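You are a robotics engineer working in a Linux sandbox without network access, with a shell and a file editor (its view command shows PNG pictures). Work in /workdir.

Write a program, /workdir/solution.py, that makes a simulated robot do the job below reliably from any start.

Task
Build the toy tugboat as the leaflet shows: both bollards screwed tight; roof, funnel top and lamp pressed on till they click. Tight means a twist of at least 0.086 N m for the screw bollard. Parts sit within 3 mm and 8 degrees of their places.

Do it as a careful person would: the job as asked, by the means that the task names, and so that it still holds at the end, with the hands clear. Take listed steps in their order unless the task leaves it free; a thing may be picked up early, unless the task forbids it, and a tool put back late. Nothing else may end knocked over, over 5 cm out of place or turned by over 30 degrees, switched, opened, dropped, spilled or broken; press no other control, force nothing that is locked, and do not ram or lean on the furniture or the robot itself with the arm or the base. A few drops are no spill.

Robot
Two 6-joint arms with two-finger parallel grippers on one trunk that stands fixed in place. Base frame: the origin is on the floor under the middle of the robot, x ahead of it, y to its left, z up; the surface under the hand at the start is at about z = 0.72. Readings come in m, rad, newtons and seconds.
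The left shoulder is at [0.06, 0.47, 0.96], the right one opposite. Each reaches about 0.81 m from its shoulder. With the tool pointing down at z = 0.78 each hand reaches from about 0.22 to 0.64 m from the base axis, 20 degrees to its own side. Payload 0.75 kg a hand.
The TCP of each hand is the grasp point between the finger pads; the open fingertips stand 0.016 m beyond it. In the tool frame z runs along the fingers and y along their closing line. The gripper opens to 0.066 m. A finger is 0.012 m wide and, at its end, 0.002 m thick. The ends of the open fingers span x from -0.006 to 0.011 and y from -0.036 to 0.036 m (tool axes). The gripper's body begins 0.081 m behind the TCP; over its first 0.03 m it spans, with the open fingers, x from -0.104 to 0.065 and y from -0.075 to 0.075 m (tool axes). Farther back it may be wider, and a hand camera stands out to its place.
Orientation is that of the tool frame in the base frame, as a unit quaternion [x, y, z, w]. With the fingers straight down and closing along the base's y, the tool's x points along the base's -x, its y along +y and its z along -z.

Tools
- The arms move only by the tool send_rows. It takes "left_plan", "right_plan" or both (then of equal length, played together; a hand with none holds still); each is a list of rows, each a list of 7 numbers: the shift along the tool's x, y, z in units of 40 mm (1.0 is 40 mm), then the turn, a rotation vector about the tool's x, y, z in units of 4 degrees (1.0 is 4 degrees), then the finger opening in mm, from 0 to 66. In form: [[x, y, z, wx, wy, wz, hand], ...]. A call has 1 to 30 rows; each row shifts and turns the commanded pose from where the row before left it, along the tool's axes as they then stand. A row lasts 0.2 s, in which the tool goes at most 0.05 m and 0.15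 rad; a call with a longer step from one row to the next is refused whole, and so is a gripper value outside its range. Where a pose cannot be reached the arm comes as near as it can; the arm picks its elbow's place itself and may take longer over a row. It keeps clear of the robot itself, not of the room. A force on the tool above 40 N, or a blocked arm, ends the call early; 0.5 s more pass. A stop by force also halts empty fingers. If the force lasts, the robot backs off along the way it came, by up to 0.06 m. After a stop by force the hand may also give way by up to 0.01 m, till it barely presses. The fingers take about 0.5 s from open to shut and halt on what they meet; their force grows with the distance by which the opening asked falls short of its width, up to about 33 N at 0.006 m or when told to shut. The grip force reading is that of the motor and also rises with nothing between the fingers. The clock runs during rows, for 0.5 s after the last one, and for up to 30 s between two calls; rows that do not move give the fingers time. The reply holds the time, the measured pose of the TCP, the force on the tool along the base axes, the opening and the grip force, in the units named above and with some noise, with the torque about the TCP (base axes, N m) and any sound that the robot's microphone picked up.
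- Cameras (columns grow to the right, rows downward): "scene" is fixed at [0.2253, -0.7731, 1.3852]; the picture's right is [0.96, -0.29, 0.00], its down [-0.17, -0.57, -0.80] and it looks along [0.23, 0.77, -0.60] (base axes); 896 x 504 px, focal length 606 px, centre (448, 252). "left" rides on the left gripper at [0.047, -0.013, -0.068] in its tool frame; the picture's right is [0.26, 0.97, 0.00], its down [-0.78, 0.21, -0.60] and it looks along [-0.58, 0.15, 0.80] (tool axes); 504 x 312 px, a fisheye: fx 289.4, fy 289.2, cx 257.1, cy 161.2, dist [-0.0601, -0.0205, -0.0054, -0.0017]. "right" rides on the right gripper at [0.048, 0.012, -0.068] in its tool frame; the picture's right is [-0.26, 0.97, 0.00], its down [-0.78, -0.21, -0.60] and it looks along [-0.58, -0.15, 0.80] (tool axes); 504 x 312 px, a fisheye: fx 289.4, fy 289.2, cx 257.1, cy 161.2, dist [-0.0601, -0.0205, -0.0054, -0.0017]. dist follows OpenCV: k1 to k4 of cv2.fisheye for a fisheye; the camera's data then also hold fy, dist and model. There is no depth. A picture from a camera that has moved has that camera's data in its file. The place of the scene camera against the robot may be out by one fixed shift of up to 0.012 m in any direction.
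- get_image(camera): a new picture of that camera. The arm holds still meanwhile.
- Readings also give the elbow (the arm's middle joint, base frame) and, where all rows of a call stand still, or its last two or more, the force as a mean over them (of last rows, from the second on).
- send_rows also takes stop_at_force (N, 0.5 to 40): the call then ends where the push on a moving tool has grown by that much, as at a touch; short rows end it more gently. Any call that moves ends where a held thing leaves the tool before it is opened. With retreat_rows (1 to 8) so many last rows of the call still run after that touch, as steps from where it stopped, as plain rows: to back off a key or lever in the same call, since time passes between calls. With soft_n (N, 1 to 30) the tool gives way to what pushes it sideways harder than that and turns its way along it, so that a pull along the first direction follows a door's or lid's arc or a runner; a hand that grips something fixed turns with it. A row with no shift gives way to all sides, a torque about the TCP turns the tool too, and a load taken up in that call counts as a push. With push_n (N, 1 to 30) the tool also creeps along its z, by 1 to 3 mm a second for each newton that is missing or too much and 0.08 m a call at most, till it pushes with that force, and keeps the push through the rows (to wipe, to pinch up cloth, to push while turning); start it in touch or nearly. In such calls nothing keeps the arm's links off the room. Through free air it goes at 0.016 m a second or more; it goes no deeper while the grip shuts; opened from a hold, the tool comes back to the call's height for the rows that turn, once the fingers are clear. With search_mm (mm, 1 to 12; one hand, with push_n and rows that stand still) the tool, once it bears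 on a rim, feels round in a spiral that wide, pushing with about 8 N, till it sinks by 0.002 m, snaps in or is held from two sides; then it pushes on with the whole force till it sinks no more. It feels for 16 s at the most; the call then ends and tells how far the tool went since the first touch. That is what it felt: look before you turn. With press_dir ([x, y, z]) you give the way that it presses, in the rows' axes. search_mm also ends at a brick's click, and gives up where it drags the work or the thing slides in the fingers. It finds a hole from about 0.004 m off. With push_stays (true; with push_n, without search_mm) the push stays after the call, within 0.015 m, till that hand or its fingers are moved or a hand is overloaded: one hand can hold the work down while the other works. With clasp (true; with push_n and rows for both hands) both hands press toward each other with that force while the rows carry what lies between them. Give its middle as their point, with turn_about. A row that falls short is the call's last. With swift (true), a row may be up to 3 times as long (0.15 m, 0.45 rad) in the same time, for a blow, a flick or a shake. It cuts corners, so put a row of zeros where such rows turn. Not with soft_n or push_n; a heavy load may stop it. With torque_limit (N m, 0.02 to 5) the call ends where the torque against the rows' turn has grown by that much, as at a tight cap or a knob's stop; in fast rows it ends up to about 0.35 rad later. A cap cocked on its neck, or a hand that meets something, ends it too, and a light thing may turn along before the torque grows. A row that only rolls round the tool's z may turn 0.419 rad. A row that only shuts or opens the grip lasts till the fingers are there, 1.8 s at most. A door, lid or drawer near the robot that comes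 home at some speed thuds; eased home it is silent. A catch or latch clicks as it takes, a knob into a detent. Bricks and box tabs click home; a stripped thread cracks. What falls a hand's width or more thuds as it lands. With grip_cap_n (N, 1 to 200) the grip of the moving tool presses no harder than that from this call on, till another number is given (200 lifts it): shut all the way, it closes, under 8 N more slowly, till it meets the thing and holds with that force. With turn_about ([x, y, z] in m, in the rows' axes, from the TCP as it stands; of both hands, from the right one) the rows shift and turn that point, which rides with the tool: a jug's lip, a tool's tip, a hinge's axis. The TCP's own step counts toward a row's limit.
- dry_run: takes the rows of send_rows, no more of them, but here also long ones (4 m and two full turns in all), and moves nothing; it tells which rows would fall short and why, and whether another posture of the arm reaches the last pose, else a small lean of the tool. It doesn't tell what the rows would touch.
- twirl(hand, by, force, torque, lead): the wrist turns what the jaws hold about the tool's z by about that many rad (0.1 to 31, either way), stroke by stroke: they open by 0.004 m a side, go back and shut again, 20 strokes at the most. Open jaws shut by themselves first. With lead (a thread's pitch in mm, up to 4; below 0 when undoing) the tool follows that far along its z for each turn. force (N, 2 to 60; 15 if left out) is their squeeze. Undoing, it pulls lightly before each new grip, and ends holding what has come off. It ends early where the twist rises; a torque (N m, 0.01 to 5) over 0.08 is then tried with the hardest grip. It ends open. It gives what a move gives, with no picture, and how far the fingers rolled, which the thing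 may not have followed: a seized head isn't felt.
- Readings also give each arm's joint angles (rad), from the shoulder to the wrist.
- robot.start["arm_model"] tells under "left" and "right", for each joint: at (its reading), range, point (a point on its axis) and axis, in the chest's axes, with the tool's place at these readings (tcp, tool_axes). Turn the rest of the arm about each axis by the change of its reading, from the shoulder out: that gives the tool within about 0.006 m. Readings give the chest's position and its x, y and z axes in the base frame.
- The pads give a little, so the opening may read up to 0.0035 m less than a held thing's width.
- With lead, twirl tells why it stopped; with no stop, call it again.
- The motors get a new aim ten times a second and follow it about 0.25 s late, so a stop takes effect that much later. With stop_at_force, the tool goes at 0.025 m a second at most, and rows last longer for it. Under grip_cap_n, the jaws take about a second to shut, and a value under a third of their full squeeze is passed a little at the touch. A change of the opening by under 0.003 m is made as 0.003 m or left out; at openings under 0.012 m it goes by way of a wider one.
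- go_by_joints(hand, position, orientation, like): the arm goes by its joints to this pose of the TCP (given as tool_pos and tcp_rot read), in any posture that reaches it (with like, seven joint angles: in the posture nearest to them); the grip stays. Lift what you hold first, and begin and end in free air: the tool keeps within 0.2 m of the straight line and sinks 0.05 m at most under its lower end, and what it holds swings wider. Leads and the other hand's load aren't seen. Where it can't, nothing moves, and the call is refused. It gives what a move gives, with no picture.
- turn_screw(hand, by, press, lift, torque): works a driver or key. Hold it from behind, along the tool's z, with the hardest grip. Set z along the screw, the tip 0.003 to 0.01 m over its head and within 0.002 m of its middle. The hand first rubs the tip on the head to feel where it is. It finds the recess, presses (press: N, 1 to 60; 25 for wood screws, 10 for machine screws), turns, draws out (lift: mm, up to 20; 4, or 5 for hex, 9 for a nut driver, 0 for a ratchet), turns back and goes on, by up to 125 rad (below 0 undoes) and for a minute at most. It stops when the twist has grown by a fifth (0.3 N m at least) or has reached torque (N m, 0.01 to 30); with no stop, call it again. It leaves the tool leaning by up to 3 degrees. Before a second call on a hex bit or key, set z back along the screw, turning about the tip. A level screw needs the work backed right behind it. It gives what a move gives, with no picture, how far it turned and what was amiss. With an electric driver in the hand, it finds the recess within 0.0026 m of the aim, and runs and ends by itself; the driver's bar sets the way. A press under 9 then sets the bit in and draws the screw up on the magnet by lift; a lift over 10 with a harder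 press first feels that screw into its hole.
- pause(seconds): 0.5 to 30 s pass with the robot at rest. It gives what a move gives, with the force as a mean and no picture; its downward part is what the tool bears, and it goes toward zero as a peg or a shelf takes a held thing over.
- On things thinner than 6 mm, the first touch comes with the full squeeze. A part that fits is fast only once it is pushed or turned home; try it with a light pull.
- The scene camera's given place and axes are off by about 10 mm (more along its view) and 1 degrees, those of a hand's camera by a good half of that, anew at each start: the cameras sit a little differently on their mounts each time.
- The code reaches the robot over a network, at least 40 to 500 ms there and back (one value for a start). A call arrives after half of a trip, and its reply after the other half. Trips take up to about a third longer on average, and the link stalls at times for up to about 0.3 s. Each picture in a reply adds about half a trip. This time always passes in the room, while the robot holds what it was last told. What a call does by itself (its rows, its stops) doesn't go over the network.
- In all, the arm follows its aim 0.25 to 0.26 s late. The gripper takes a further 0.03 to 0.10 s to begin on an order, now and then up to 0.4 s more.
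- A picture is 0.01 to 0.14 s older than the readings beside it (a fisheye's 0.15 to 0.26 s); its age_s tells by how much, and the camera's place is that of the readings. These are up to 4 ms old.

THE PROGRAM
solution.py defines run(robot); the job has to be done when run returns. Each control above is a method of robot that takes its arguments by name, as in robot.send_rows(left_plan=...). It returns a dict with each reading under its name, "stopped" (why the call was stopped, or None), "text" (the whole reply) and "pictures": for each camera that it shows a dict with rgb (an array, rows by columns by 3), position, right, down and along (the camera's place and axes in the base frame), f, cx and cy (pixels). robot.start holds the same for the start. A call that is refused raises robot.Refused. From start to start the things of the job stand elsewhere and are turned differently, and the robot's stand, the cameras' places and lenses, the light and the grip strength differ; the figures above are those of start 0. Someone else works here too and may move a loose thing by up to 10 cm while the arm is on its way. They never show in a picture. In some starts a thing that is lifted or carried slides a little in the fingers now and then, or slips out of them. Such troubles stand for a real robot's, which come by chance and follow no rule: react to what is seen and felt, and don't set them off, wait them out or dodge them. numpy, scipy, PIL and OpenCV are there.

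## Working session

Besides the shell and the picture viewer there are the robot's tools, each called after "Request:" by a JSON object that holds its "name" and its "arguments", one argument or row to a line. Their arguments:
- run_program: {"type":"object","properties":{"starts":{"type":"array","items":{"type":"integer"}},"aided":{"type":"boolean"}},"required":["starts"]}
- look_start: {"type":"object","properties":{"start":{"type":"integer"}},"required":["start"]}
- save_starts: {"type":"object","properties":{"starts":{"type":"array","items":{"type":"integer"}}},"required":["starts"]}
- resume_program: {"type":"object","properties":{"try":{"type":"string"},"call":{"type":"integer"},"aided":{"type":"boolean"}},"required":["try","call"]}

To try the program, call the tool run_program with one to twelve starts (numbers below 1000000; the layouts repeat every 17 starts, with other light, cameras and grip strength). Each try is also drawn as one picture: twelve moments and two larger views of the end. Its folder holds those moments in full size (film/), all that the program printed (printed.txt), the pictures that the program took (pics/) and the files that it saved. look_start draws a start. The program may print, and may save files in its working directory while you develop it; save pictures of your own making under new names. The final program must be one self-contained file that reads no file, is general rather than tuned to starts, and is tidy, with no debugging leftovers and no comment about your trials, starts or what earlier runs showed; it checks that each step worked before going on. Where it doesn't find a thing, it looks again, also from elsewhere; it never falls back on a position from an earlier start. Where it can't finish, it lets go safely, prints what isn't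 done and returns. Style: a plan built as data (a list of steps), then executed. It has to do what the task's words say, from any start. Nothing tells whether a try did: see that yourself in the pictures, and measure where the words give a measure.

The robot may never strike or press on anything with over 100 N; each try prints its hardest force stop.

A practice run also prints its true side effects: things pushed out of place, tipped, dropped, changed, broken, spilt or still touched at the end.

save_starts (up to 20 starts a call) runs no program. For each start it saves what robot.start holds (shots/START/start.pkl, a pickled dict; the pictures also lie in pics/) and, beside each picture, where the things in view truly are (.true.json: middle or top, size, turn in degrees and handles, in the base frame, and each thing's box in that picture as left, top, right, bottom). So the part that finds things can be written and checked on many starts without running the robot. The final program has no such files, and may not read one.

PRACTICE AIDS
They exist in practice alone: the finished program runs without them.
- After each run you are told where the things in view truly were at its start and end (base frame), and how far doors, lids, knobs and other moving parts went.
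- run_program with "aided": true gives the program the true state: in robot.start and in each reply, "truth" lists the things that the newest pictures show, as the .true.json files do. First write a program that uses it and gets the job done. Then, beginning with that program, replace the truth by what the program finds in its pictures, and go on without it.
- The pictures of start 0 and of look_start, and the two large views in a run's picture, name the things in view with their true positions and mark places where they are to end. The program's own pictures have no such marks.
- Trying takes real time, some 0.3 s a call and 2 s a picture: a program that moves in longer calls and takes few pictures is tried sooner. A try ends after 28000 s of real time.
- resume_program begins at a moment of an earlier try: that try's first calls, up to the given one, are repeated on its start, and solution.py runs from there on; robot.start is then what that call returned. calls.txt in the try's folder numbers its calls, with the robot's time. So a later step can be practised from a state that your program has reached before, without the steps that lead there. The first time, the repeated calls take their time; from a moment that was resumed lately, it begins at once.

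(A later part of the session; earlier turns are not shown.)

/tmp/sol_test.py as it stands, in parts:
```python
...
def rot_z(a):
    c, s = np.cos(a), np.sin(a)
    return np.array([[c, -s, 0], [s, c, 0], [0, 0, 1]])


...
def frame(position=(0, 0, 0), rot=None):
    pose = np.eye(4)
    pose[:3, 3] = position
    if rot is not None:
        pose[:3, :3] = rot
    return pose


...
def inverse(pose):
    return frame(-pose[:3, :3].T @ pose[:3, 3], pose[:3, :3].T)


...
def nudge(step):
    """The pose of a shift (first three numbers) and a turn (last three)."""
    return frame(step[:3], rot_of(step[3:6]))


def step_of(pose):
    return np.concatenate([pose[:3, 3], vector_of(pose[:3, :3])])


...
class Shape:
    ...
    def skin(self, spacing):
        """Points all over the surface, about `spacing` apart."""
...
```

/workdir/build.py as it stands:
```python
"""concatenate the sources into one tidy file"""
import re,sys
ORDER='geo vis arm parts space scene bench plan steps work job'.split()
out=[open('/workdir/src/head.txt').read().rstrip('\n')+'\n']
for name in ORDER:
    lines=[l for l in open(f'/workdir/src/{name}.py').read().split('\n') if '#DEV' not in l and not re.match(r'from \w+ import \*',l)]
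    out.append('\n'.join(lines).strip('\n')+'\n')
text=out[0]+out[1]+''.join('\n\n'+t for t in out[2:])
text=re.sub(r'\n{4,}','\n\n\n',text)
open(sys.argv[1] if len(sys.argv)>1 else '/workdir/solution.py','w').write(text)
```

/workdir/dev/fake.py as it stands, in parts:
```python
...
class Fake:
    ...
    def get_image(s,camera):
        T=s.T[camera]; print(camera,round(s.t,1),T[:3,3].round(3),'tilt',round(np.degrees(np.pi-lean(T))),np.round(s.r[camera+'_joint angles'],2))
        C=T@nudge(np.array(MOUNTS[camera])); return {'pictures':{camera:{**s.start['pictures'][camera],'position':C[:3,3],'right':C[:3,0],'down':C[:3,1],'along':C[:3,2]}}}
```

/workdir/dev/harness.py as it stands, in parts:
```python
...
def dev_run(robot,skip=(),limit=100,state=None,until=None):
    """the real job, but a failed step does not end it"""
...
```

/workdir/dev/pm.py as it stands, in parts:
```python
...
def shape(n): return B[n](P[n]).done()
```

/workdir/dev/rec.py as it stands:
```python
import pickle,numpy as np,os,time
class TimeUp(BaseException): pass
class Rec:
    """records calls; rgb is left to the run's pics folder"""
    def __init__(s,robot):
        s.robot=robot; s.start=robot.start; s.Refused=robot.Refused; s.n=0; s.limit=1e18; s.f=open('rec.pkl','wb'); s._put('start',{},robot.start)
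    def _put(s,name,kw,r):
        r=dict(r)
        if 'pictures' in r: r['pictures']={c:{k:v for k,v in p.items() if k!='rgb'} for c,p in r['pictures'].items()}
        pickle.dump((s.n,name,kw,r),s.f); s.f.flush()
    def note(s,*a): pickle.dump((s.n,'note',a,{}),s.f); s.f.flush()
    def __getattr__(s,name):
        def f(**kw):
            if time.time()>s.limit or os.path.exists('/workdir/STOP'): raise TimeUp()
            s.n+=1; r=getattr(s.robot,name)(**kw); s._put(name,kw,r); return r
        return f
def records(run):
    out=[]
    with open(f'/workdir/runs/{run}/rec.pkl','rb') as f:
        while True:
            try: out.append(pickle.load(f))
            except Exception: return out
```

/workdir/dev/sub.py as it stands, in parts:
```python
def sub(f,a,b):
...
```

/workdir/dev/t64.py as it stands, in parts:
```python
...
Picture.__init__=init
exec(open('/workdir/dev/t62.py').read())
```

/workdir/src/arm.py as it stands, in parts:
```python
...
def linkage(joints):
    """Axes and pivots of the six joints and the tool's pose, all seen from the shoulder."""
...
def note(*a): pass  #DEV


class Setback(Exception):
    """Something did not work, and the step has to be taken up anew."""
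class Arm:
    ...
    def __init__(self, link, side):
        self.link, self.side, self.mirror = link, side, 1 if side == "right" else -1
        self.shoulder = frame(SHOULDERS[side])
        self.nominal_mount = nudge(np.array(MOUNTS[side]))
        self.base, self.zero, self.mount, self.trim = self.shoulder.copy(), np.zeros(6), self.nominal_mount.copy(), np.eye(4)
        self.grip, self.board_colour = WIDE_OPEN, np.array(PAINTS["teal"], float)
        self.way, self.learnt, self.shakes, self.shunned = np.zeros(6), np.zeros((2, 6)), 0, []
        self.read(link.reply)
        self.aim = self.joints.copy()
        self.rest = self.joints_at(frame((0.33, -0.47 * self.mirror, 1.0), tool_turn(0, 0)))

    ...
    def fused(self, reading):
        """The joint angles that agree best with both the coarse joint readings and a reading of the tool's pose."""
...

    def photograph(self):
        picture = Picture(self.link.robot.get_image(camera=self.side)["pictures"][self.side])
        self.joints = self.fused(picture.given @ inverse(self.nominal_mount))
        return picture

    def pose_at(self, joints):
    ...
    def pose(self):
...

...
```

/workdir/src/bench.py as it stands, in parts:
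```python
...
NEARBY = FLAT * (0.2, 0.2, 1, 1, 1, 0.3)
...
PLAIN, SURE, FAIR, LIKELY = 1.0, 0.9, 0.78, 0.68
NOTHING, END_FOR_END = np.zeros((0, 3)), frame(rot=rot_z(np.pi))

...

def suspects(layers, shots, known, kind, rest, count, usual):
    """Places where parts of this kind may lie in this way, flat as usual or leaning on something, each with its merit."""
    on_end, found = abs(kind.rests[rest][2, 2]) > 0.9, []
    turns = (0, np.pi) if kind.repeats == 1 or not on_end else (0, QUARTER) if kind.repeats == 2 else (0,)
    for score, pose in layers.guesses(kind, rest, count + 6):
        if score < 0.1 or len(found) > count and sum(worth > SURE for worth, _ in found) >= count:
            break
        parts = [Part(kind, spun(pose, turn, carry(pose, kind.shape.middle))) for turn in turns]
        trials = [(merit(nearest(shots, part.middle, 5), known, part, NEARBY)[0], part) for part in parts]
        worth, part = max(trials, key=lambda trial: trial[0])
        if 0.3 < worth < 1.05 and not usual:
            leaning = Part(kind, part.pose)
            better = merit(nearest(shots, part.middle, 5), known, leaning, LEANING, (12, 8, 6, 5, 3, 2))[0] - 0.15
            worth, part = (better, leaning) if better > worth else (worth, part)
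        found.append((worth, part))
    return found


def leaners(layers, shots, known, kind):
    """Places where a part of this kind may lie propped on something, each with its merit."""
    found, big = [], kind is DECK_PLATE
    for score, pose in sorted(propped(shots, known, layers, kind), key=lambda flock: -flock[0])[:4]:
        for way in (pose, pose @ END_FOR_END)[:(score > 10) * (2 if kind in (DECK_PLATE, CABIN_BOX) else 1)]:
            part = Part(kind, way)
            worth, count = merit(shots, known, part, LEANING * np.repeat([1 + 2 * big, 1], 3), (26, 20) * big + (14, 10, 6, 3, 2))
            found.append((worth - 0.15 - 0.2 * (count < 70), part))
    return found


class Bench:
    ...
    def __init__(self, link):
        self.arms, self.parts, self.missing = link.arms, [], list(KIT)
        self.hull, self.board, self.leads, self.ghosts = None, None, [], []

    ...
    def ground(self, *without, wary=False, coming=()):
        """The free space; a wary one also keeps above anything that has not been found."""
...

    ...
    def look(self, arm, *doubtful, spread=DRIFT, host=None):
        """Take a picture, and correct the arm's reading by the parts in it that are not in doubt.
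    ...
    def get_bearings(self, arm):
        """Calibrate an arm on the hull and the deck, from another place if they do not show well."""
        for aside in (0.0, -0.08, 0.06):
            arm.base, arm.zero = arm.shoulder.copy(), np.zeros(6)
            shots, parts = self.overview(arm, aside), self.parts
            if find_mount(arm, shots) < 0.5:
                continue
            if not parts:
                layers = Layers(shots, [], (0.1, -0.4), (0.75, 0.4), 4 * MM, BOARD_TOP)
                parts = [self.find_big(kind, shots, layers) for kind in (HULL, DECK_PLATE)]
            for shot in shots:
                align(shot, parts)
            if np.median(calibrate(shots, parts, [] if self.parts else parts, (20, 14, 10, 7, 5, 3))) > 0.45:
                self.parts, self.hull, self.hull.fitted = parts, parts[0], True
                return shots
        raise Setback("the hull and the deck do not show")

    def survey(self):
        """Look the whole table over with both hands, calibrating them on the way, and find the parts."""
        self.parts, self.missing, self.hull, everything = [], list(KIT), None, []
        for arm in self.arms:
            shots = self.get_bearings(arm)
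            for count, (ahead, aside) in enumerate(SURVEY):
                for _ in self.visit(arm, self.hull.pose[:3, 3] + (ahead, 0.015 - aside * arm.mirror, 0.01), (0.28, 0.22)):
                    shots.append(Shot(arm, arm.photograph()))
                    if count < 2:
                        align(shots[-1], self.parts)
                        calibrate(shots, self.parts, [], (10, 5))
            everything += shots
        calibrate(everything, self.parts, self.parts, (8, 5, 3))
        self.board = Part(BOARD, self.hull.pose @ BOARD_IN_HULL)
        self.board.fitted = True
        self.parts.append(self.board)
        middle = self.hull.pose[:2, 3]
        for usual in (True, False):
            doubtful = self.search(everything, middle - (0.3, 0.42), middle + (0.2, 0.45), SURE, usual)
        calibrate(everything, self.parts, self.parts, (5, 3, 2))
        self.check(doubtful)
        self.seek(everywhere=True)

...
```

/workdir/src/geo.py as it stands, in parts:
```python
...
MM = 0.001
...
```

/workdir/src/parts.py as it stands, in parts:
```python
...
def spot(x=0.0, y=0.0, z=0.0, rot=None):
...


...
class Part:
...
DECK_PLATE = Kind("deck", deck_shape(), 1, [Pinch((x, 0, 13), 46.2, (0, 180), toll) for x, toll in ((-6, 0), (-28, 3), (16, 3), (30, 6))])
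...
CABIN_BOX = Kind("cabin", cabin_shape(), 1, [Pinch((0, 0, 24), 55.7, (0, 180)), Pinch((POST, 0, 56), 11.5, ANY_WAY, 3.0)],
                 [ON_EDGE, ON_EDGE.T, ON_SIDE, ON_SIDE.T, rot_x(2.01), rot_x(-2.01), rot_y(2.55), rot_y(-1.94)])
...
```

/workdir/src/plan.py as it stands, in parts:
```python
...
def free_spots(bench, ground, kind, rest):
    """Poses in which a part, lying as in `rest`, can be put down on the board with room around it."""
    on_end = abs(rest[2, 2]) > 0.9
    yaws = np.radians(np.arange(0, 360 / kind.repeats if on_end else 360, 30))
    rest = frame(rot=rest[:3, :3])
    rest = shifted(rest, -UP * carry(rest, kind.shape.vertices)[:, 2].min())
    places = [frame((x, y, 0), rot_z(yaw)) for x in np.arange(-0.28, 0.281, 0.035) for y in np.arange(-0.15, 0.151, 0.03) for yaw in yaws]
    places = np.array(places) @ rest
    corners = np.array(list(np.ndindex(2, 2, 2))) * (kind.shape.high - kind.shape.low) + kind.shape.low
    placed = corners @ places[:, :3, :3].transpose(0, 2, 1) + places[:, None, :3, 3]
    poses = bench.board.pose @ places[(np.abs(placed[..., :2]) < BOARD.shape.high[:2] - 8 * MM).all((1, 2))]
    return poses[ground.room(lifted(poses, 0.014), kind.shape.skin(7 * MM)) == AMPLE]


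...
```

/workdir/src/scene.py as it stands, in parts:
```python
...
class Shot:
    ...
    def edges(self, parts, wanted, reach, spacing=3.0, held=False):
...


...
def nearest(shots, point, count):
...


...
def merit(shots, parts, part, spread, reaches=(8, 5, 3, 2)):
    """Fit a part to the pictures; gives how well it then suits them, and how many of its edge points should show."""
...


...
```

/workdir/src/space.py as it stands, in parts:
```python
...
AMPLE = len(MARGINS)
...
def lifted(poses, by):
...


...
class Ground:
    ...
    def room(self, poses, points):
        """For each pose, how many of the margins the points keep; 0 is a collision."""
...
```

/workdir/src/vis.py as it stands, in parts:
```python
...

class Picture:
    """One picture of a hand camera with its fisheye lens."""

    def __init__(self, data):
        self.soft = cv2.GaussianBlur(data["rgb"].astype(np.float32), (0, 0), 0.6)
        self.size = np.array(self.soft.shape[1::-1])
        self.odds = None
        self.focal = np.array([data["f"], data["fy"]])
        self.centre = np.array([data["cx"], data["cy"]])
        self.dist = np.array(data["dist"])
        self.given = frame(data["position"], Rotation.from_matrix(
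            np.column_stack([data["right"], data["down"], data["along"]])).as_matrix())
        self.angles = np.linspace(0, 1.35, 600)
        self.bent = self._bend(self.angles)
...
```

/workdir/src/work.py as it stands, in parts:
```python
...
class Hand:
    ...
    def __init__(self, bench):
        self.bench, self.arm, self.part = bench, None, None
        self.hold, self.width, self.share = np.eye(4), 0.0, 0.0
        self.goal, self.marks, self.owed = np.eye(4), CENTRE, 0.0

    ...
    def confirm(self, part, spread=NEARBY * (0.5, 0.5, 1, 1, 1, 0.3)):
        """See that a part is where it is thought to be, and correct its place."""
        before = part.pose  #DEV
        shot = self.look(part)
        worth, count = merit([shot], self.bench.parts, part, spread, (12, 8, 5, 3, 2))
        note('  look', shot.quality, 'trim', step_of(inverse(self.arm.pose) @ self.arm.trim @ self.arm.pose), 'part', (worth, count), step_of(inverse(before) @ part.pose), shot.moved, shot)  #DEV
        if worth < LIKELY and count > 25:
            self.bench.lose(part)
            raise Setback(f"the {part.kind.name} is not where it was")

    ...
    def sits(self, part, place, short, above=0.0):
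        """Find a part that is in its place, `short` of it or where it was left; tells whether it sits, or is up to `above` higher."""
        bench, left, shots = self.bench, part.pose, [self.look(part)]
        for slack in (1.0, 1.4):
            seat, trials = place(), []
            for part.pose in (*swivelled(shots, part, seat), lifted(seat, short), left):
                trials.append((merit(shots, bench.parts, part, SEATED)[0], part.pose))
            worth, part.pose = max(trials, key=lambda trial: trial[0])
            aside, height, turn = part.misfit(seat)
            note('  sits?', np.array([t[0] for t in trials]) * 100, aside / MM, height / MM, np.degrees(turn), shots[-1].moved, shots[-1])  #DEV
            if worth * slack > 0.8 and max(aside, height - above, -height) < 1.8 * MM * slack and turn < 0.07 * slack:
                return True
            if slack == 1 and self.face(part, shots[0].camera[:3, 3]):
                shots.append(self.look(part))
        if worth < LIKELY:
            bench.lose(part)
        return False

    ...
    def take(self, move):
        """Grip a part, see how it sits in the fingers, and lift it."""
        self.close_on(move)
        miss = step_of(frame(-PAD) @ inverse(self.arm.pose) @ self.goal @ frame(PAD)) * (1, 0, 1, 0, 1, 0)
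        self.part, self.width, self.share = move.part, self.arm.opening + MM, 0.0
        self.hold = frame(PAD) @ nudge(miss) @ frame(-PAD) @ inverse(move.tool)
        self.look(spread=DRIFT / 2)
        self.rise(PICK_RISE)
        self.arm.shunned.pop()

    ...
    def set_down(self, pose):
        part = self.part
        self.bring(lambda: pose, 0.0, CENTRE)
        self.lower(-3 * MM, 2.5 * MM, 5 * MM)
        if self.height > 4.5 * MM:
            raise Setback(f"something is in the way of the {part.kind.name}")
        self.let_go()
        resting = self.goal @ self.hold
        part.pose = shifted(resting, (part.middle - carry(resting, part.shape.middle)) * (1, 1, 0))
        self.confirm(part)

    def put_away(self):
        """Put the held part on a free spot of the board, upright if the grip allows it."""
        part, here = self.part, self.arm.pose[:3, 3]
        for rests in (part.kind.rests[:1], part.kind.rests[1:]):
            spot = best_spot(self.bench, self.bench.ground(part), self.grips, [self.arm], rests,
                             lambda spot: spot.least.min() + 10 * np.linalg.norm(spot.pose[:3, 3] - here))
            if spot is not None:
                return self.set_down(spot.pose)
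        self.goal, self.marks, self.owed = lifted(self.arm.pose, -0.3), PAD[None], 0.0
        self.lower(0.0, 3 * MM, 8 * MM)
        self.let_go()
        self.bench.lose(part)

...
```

```bash
cd /workdir/dev; cat sub.py; cat > /tmp/e1.py <<'E'
import sys; sys.path[:0]=['/workdir/dev']
from sub import *
sub('vis.py','''class Picture:
    """One picture of a hand camera with its fisheye lens."""

    def __init__(self, data):
        self.soft = cv2.GaussianBlur(data["rgb"].astype(np.float32), (0, 0), 0.6)
''','''def evened(rgb):
    """A picture with its grain smoothed, and sharpened if it is blurred: smoothing then does little more to its strong edges."""
    soft, broad = (cv2.GaussianBlur(rgb.astype(np.float32), (0, 0), width) for width in (0.6, 2.0))
    steep, gentle = (np.hypot(*np.gradient(each[:, 60:-60].mean(2))) for each in (soft, broad))
    ridge = gentle > np.maximum(0.93 * cv2.dilate(gentle, np.ones((3, 3))), 6)
    crispness = np.median(cv2.dilate(steep, np.ones((3, 3)))[ridge] / gentle[ridge]) if ridge.any() else np.inf
    return np.maximum(soft + np.float32(np.clip(3.2 * (2.15 - crispness), 0, 1.4)) * (soft - cv2.GaussianBlur(soft, (0, 0), 1.2)), 0)


class Picture:
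    """One picture of a hand camera with its fisheye lens."""

    def __init__(self, data):
        self.soft = evened(data["rgb"])
''')
sub('arm.py','''        picture = Picture(self.link.robot.get_image(camera=self.side)["pictures"][self.side])
        self.joints = self.fused(picture.given @ inverse(self.nominal_mount))
        return picture
''','''        """Take a picture, and read the joints anew from the camera's given place.

        That place goes with the nominal mount, except in so far as the pictures so far plainly tell otherwise."""
        picture = Picture(self.link.robot.get_image(camera=self.side)["pictures"][self.side])
        self.offsets.append(step_of(inverse(self.shoulder @ linkage(self.joints)[2] @ self.nominal_mount) @ picture.given))
        offset = np.median(self.offsets, 0)
        offset *= np.abs(offset) > np.repeat([MM, 0.004], 3) * (0.7 + 1.3 / np.sqrt(len(self.offsets)))
        self.joints = self.fused(picture.given @ inverse(self.nominal_mount @ nudge(offset)))
        return picture
''')
sub('arm.py','''self.way, self.learnt, self.shakes, self.shunned = np.zeros(6), np.zeros((2, 6)), 0, []''','''self.way, self.learnt, self.shakes, self.shunned, self.offsets = np.zeros(6), np.zeros((2, 6)), 0, [], []''')
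sub('bench.py','''def suspects(''','''def turn_about(shots, parts, part):
    """Take a part to lie end for end if it then suits the pictures plainly better; tells whether it does."""
    others = [other for other in parts if other is not part]
    kept, turned = (Part(part.kind, pose) for pose in (part.pose, part.pose @ END_FOR_END))
    worths = [merit(shots, others, trial, NEARBY, (14, 8, 5, 3, 2))[0] for trial in (kept, turned)]
    note('  about?', part.kind.name, worths)  #DEV
    if worths[1] > worths[0] + 0.1:
        part.pose = turned.pose
    return part.pose is turned.pose


def suspects(''')
sub('bench.py','''            everything += shots
''','''            everything += shots
            for part in self.parts:
                turn_about(nearest(everything, part.middle, 6), self.parts, part)
''')
sub('bench.py','(20, 14, 10, 7, 5, 3))) > 0.45:','(20, 14, 10, 7, 5, 3))) > 0.4:')
sub('work.py','''        shot = self.look(part)
        worth, count = merit([shot], self.bench.parts, part, spread, (12, 8, 5, 3, 2))
''','''        shot = self.look(part)
        if part.kind is DECK_PLATE and turn_about([shot], self.bench.parts, part):
            raise Setback("the deck lies the other way round")
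        worth, count = merit([shot], self.bench.parts, part, spread, (12, 8, 5, 3, 2))
''')
sub('work.py','''        bench, left, shots = self.bench, part.pose, [self.look(part)]
''','''        bench, left, shots = self.bench, [part.pose] + [part.pose @ END_FOR_END] * (part.kind in OBLONG), [self.look(part)]
''')
sub('work.py','lifted(seat, short), left):','lifted(seat, short), *left):')
sub('bench.py','''(2 if kind in (DECK_PLATE, CABIN_BOX) else 1)''','''(2 if kind in OBLONG else 1)''')
sub('bench.py','''NOTHING, END_FOR_END = np.zeros((0, 3)), frame(rot=rot_z(np.pi))''','''NOTHING, END_FOR_END, OBLONG = np.zeros((0, 3)), frame(rot=rot_z(np.pi)), (DECK_PLATE, CABIN_BOX)''')
sub('work.py','''        self.hold, self.width, self.share = np.eye(4), 0.0, 0.0
''','''        self.hold, self.width, self.share, self.balks = np.eye(4), 0.0, 0.0, 0
''')
sub('work.py','''        self.part, self.width, self.share = move.part, self.arm.opening + MM, 0.0
''','''        self.part, self.width, self.share, self.balks = move.part, self.arm.opening + MM, 0.0, 0
''')
sub('work.py','''        if self.height > 4.5 * MM:
            raise Setback(f"something is in the way''','''        if self.height > 4.5 * MM:
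            self.bench.blocked.append(Part(part.kind, pose))
            raise Setback(f"something is in the way''')
sub('work.py','''        """Put the held part on a free spot of the board, upright if the grip allows it."""
        part, here = self.part, self.arm.pose[:3, 3]
        for rests in (part.kind.rests[:1], part.kind.rests[1:]):
''','''        """Put the held part on a free spot of the board, upright if the grip allows it; if that keeps failing, right where it is."""
        part, here, self.balks = self.part, self.arm.pose[:3, 3], self.balks + 1
        for rests in (part.kind.rests[:1], part.kind.rests[1:]) * (self.balks < 4):
''')
sub('bench.py','self.hull, self.board, self.leads, self.ghosts = None, None, [], []','self.hull, self.board, self.leads, self.ghosts, self.blocked = None, None, [], [], []')
sub('plan.py','''    return poses[ground.room(lifted(poses, 0.014), kind.shape.skin(7 * MM)) == AMPLE]''','''    for spot in bench.blocked:
        poses = poses[np.linalg.norm(poses[:, :2, 3] - spot[:2], axis=1) > 0.03]
    return poses[ground.room(lifted(poses, 0.014), kind.shape.skin(7 * MM)) == AMPLE]''')
sub('work.py','self.bench.blocked.append(Part(part.kind, pose))','self.bench.blocked.append(pose[:3, 3])')
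E
python3 /tmp/e1.py; cat ../src/space.py | sed -n 1,162p
```

```text
def sub(f,a,b):
    s=open('/workdir/src/'+f).read(); assert s.count(a)==1,(f,a[:80],s.count(a)); open('/workdir/src/'+f,'w').write(s.replace(a,b))
def between(f,a,b,new):
    """replace from the start of a up to the start of b"""
    s=open('/workdir/src/'+f).read(); assert s.count(a)==1,(f,a,s.count(a)); i=s.index(a); j=s.index(b,i+1) if b else len(s); open('/workdir/src/'+f,'w').write(s[:i]+new+s[j:])
from parts import *
# ---------------------------------------------------------------- free space

GAZE = unit([0.0, -0.33, 1.0])
MARGINS = ((0, 0.2), (1, 0.4), (2, 0.6), (4, 0.8), (7, 0.8), (12, 12.0))
AMPLE = len(MARGINS)
STAND_FRONT, STAND_TOP, CLIMB = 0.183, 0.84, 1.5
HAND_BOXES = (((-28, 28), (-79, 79), (-115, -78)), ((-110, -20), (-29, 29), (-140, -84)),
              ((20, 70), (-5, 31), (-112, -62)), ((-35, 35), (-35, 35), (-230, -115)))
KNUCKLE = ((-30, 29), (6, 30), (-81, -37))
FINGER_POINTS, KNUCKLE_POINTS = FINGERS[1].skin(3 * MM), Shape().box(*KNUCKLE, "finger").done().skin(9 * MM)
FINGER_POINTS = FINGER_POINTS[FINGER_POINTS[:, 2] > -0.04]
PALM_POINTS = np.concatenate([Shape().box(*box, "finger").done().skin(10 * MM) for box in HAND_BOXES])


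def paired(points, opening):
    one = points + (0, opening / 2, 0)
    return np.concatenate([one, one * (1, -1, 1)])


def palm_points(arm, opening):
    return np.concatenate([PALM_POINTS * (1, arm.mirror, 1), paired(KNUCKLE_POINTS, opening)])


def hand_points(arm, opening):
    return np.concatenate([palm_points(arm, opening), paired(FINGER_POINTS, opening)])


def lifted(poses, by):
    return poses + frame(UP * by) - np.eye(4)


def height_map(parts, corner, cells, cell, floor):
    """The height of the parts over a grid; a small or steep face counts as high as its highest corner."""
    top = np.full(cells, floor, np.float32)
    faces = [carry(part.pose, part.shape.vertices)[part.shape.quads[part.shape.normals @ part.pose[2, :3] > 0.02]] for part in parts]
    for face in sorted((face for some in faces for face in some), key=lambda face: face[:, 2].max()):
        outline, size = np.round((face[:, :2] - corner)[:, ::-1] / cell * 16).astype(np.int32), np.ptp(face, axis=0)
        normal = unit(cross(face[2] - face[0], face[3] - face[1])) if size[2] > 2 * MM and size @ size > 0.07 ** 2 else 0 * UP
        if normal[2] < 0.3:
            cv2.fillConvexPoly(top, outline, float(face[:, 2].max()), shift=4)
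        else:
            under = np.nonzero(cv2.fillConvexPoly(np.zeros(cells, np.uint8), outline, 1, shift=4))
            top[under] = np.maximum(top[under], (face[0] @ normal - (corner + np.transpose(under) * cell) @ normal[:2]) / normal[2])
    return top


class Ground:
    """Height maps of all that stands on the table, each with a wider margin than the one before."""

    def __init__(self, parts, back_wall=np.ones_like, floor=TABLE_TOP, corner=(0.1, -0.6), size=(800, 1200)):
        self.corner, self.size, self.floor = np.array(corner), np.array(size), floor
        top = height_map(parts, self.corner, size, MM, floor)
        beyond = corner[0] + np.arange(size[0])[:, None] * MM - back_wall(corner[1] + np.arange(size[1]) * MM)
        top = np.maximum(top, floor + np.clip(1.75 * beyond, 0, 0.33)).astype(np.float32)
        if floor == TABLE_TOP:
            top[:int((STAND_FRONT - corner[0]) / MM)] = STAND_TOP
        maps, grown = [], 0
        for across, above in MARGINS:
            top = cv2.dilate(top, cv2.getStructuringElement(cv2.MORPH_ELLIPSE, (2 * (across - grown) + 1,) * 2))
            maps.append((top + np.float32(above * MM - floor)).astype(np.float16))
            grown = across
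        self.maps = np.stack(maps, -1).reshape(-1, AMPLE)

    def cells(self, points):
        cell = np.clip(((points[..., :2] - self.corner) / MM + 0.5).astype(int), 0, self.size - 1)
        return cell[..., 0] * self.size[1] + cell[..., 1]

    def room(self, poses, points):
        """For each pose, how many of the margins the points keep; 0 is a collision."""
        kept = np.zeros(len(poses), int)
        for start in range(0, len(poses), 100):
            some = poses[start:start + 100]
            placed = points @ some[:, :3, :3].transpose(0, 2, 1) + (some[:, None, :3, 3] - UP * self.floor)
            cells, kept[start:start + 100] = self.cells(placed), AMPLE
            pose, point = np.nonzero(self.maps[cells, -1] > placed[..., 2])
            np.minimum.at(kept, start + pose, (self.maps[cells[pose, point]] <= placed[pose, point, 2:]).sum(1))
        return kept

    def depth(self, poses, points):
        """For each pose, by how much it has to rise for the points to keep the widest margin."""
        placed = points @ poses[:, :3, :3].transpose(0, 2, 1) + (poses[:, None, :3, 3] - UP * self.floor)
        return (self.maps[self.cells(placed), -1] - placed[..., 2]).max(1)

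    def hides(self, target, eyes):
        """Whether something stands between a point and each of the eyes."""
        line = target + unit(eyes - target)[:, None] * np.arange(0.025, 0.12, 0.003)[:, None]
        return (self.maps[self.cells(line), 2] > line[..., 2] - self.floor).any(1)


def raised(arm, joints, height):
    """The joints that hold the tool at a height, drawn toward the shoulder as far as the reach demands."""
    pose = arm.pose_at(joints)
    lift, inward = max(height - pose[2, 3], 0), unit((arm.base[:3, 3] - pose[:3, 3]) * (1, 1, 0))
    for ease, back in ((ease, back) for ease in (1, 0.7, 0.4, 0) for back in np.arange(0, 0.6 * lift + MM, 0.005)):
        turn = rot_of(vector_of(tool_turn(heading(pose) + np.pi, 0) @ pose[:3, :3].T) * (1 - ease))
        high = frame(pose[:3, 3] + UP * lift + inward * back, turn @ pose[:3, :3])
        if arm.reaches(high) and np.abs(arm.joints_at(high) - joints).max() < 1.5:
            return arm.joints_at(high)
    return joints


def route(arm, ground, goal, points):
    """A series of joint angles that takes the points, which ride with the tool, up, across and down to the goal."""
    start, best = arm.joints, None
    ends = [arm.pose_at(start), arm.pose_at(goal)]
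    tight = ground.room(np.array(ends), points)
    for lift in (None, 0.0, 0.025, 0.05, 0.08, 0.12, 0.17, 0.23):
        stops = [start, goal]
        if lift is not None:
            stops[1:1] = [raised(arm, joints, max(end[2, 3] for end in ends) + lift) for joints in stops]
        poses = np.array([arm.pose_at(joints) for a, b in zip(stops, stops[1:])
                          for joints in np.linspace(a, b, int(np.abs(b - a).max() / 0.025) + 2)])
        due = np.full(len(poses), AMPLE)
        for end, room in zip(ends, tight):
            if room < AMPLE:
                due = np.minimum(due, room + np.linalg.norm(poses[:, :3, 3] - end[:3, 3], axis=1) // 0.012)
        short = np.maximum(due - ground.room(poses, points), 0).max()
        if best is None or short < best[0]:
            best = short, stops
        if short == 0:
            break
    if best[0] > 2:
        raise Setback(f"the {arm.side} arm has no free way")
    return [start] + [stop for before, stop in zip(best[1], best[1][1:]) if np.abs(stop - before).max() > 1e-4]


def low_route(arm, ground, goal, points):
    """Rows that carry a load to the goal no higher than the things on the way demand, or None if the arm cannot follow."""
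    joints = np.linspace(arm.joints, goal, 60)
    poses = np.array([arm.pose_at(each) for each in joints])
    height, gone = poses[:, 2, 3], np.append(0, np.cumsum(np.linalg.norm(np.diff(poses[:, :2, 3], axis=0), axis=1)))
    least = height + ground.depth(poses, points)
    least = np.maximum(least + np.minimum(np.minimum(gone, gone[-1] - gone) / 3, 8 * MM), min(height[0], height[-1]))
    least[[0, -1]] = np.maximum(least[[0, -1]], height[[0, -1]])
    least = (least - CLIMB * np.abs(gone[:, None] - gone)).max(1)
    least = np.minimum(np.maximum.accumulate(least), np.maximum.accumulate(least[::-1])[::-1])
    poses[:, 2, 3] = least
    way = np.vstack([joints[0], arm.joints_at(poses), goal])
    if not arm.reaches(poses).all() or np.abs(np.diff(way[1:-1], axis=0)).max() > 0.25:
        return None
    return arm.rows_along(way, 0.7)


def viewpoint(arm, ground, target, distance, taken=(), slant=0.45):
    """Joint angles from which the hand's camera sees a point well, and from another side than the eyes in `taken`."""
    ahead, poses = arm.bearing(target), []
    for yaw, tilt in ((ahead + yaw, tilt) for yaw in np.radians(range(-150, 151, 15)) for tilt in np.radians(range(-40, 41, 10))):
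        turn = tool_turn(yaw, tilt)
        poses.append(frame(target - turn @ carry(arm.mount, GAZE * distance), turn))
    poses = np.array(poses)
    poses = poses[arm.reaches(poses)]
    poses = poses[ground.room(lifted(poses, -0.015), hand_points(arm, WIDE_OPEN)) == AMPLE]
    if not len(poses):
        return None
    eyes, joints = (poses @ arm.mount)[:, :3, 3], arm.joints_at(poses)
    sights = unit(eyes - target)
    cost = 4 * (np.arccos(sights[:, 2]) - slant) ** 2 + 0.25 * np.abs(joints - arm.joints).max(1) + 3 * ground.hides(target, eyes)
    cost += 0.3 * np.maximum(0.6 - joints[:, [2, 4]], 0).sum(1) / 0.3 + 0.1 * np.abs(joints[:, 5])
    for eye in taken:
        cost += 1.5 * np.exp(-0.5 * (np.linalg.norm(sights - unit(eye - target), axis=1) / 0.35) ** 2)
    return joints[cost.argmin()]
```

```bash
cd /workdir/dev; export OMP_NUM_THREADS=1; (python3 t62.py 035_start104; python3 t62.py 035_start107) & (timeout 280 python3 emu.py 035_start101 160; grep -v "steer\|found" /tmp/emu/log.txt | cut -c1-170 | head -40); wait; cd ..; python3 build.py /tmp/s.py && python3 /tmp/names.py
```

```text
035_start104 mount 0.68 hull x459 h-93 837/590 deck x304 h-91 426/108 [0.72 0.58 0.63 0.44]
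035_start107 mount 0.86 hull x474 h-92 1970/652 deck x320 h-91 1187/510 [0.7  0.64 0.62 0.54]
  46   about? hull [1.18,0.63]
  46   about? deck [1.35,0.84]
  93   about? hull [1.14,0.63]
  93   about? deck [1.36,0.84]
  93 red funnel ring push right 50.60 [11.7 -41.8 0.1] [-0.0 -40.0 0.0] toll 27.73 at [0.0 17.4 6.6]
 100   look 1.00 trim [-1.3 -0.7 -0.7 0.0 -0.2 -0.2] part 1.20/202 [0.1 -0.1 -0.0 0.0 0.0 -0.0] None/boat/[-0.6 0.8 -0.0] o0100
 100   pushed -0.19 1.15 [0.0 0.0 0.0]
 125   seek [610.6 -65.5 743.0] [red funnel ring] o0125 o0125 o0125
 125 STEP aft ballast weight
 125 ballast weight left tilt 10.00 toll 0.54 
 131   look 0.88 trim [0.1 -0.2 -0.2 0.0 -0.0 -0.0] part 1.14/182 [-0.1 0.4 0.0 -0.0 -0.0 -0.2] None/boat/[0.1 0.4 -0.0] o0131
 131   gripped 27.20 27.70 0.04 0.99
 137     in hand 3 0.62 [0.5 0.0 0.2 0.5 0.2 0.4]
 137   look 0.00 trim [-0.1 0.1 -0.3 0.0 -0.0 -0.0] host None/boat/[0.1 0.4 -0.0] o0137
 137   low route 16 [57.7 80.2 94.7 95.2 91.9 91.8 81.5 72.1]
 142     in hand 1 0.57 [0.0 -0.0 -0.1 0.1 -0.8 -0.2]
 142     in hand 7 0.68 [-0.9 0.2 1.0 0.1 -2.3 -0.1]
 142     slid? 0.12 1.24
 142   look 0.81 trim [-0.3 0.4 0.0 -0.1 -0.1 -0.0] host [-0.0 -0.0 0.0 -0.0 0.0 -0.0]/boat/[-0.4 0.3 -0.0] o0142
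 144     in hand 1 0.59 [-0.1 -0.0 0.1 -0.1 -0.2 -0.1]
 144     in hand 7 0.65 [-0.6 0.1 0.7 0.0 -1.0 0.0]
 144     slid? 0.07 0.67
 144   look 0.78 trim [-0.3 0.3 -0.1 -0.1 -0.1 -0.0] host [-0.0 0.0 -0.0 -0.0 0.0 0.0]/boat/[-0.5 0.5 -0.0] o0144
 144   put True -2.60 0.03
 144   opened 44.20 44.20 [0.0 0.0 0.0]
 154   sits? [118.3 118.7 117.8] 0.36 0.87 0.40 None/boat/[-0.4 1.0 0.1] o0154
 154 STEP fore ballast weight
 154 ballast weight left tilt 30.00 toll 1.46 
 157   look 0.78 trim [-0.6 -0.0 0.2 -0.1 -0.2 -0.0] part 1.15/182 [0.1 0.1 0.0 0.0 -0.0 -0.4] None/boat/[0.6 1.3 0.1] o0157
 157   gripped 27.20 27.70 0.16 0.99
undefined ['dev_run']
unused ['run']
attrs ['path']
```

```bash
cd /workdir; cat > solution.py <<'E'
import sys; sys.path[:0]=['/workdir/dev']
from harness import *
def run(robot): dev_run(robot, limit=170)
E
rm -f STOP; df -h /workdir | tail -1
```

```text
/dev/vda        252G  6.3G   75G   8% /
```

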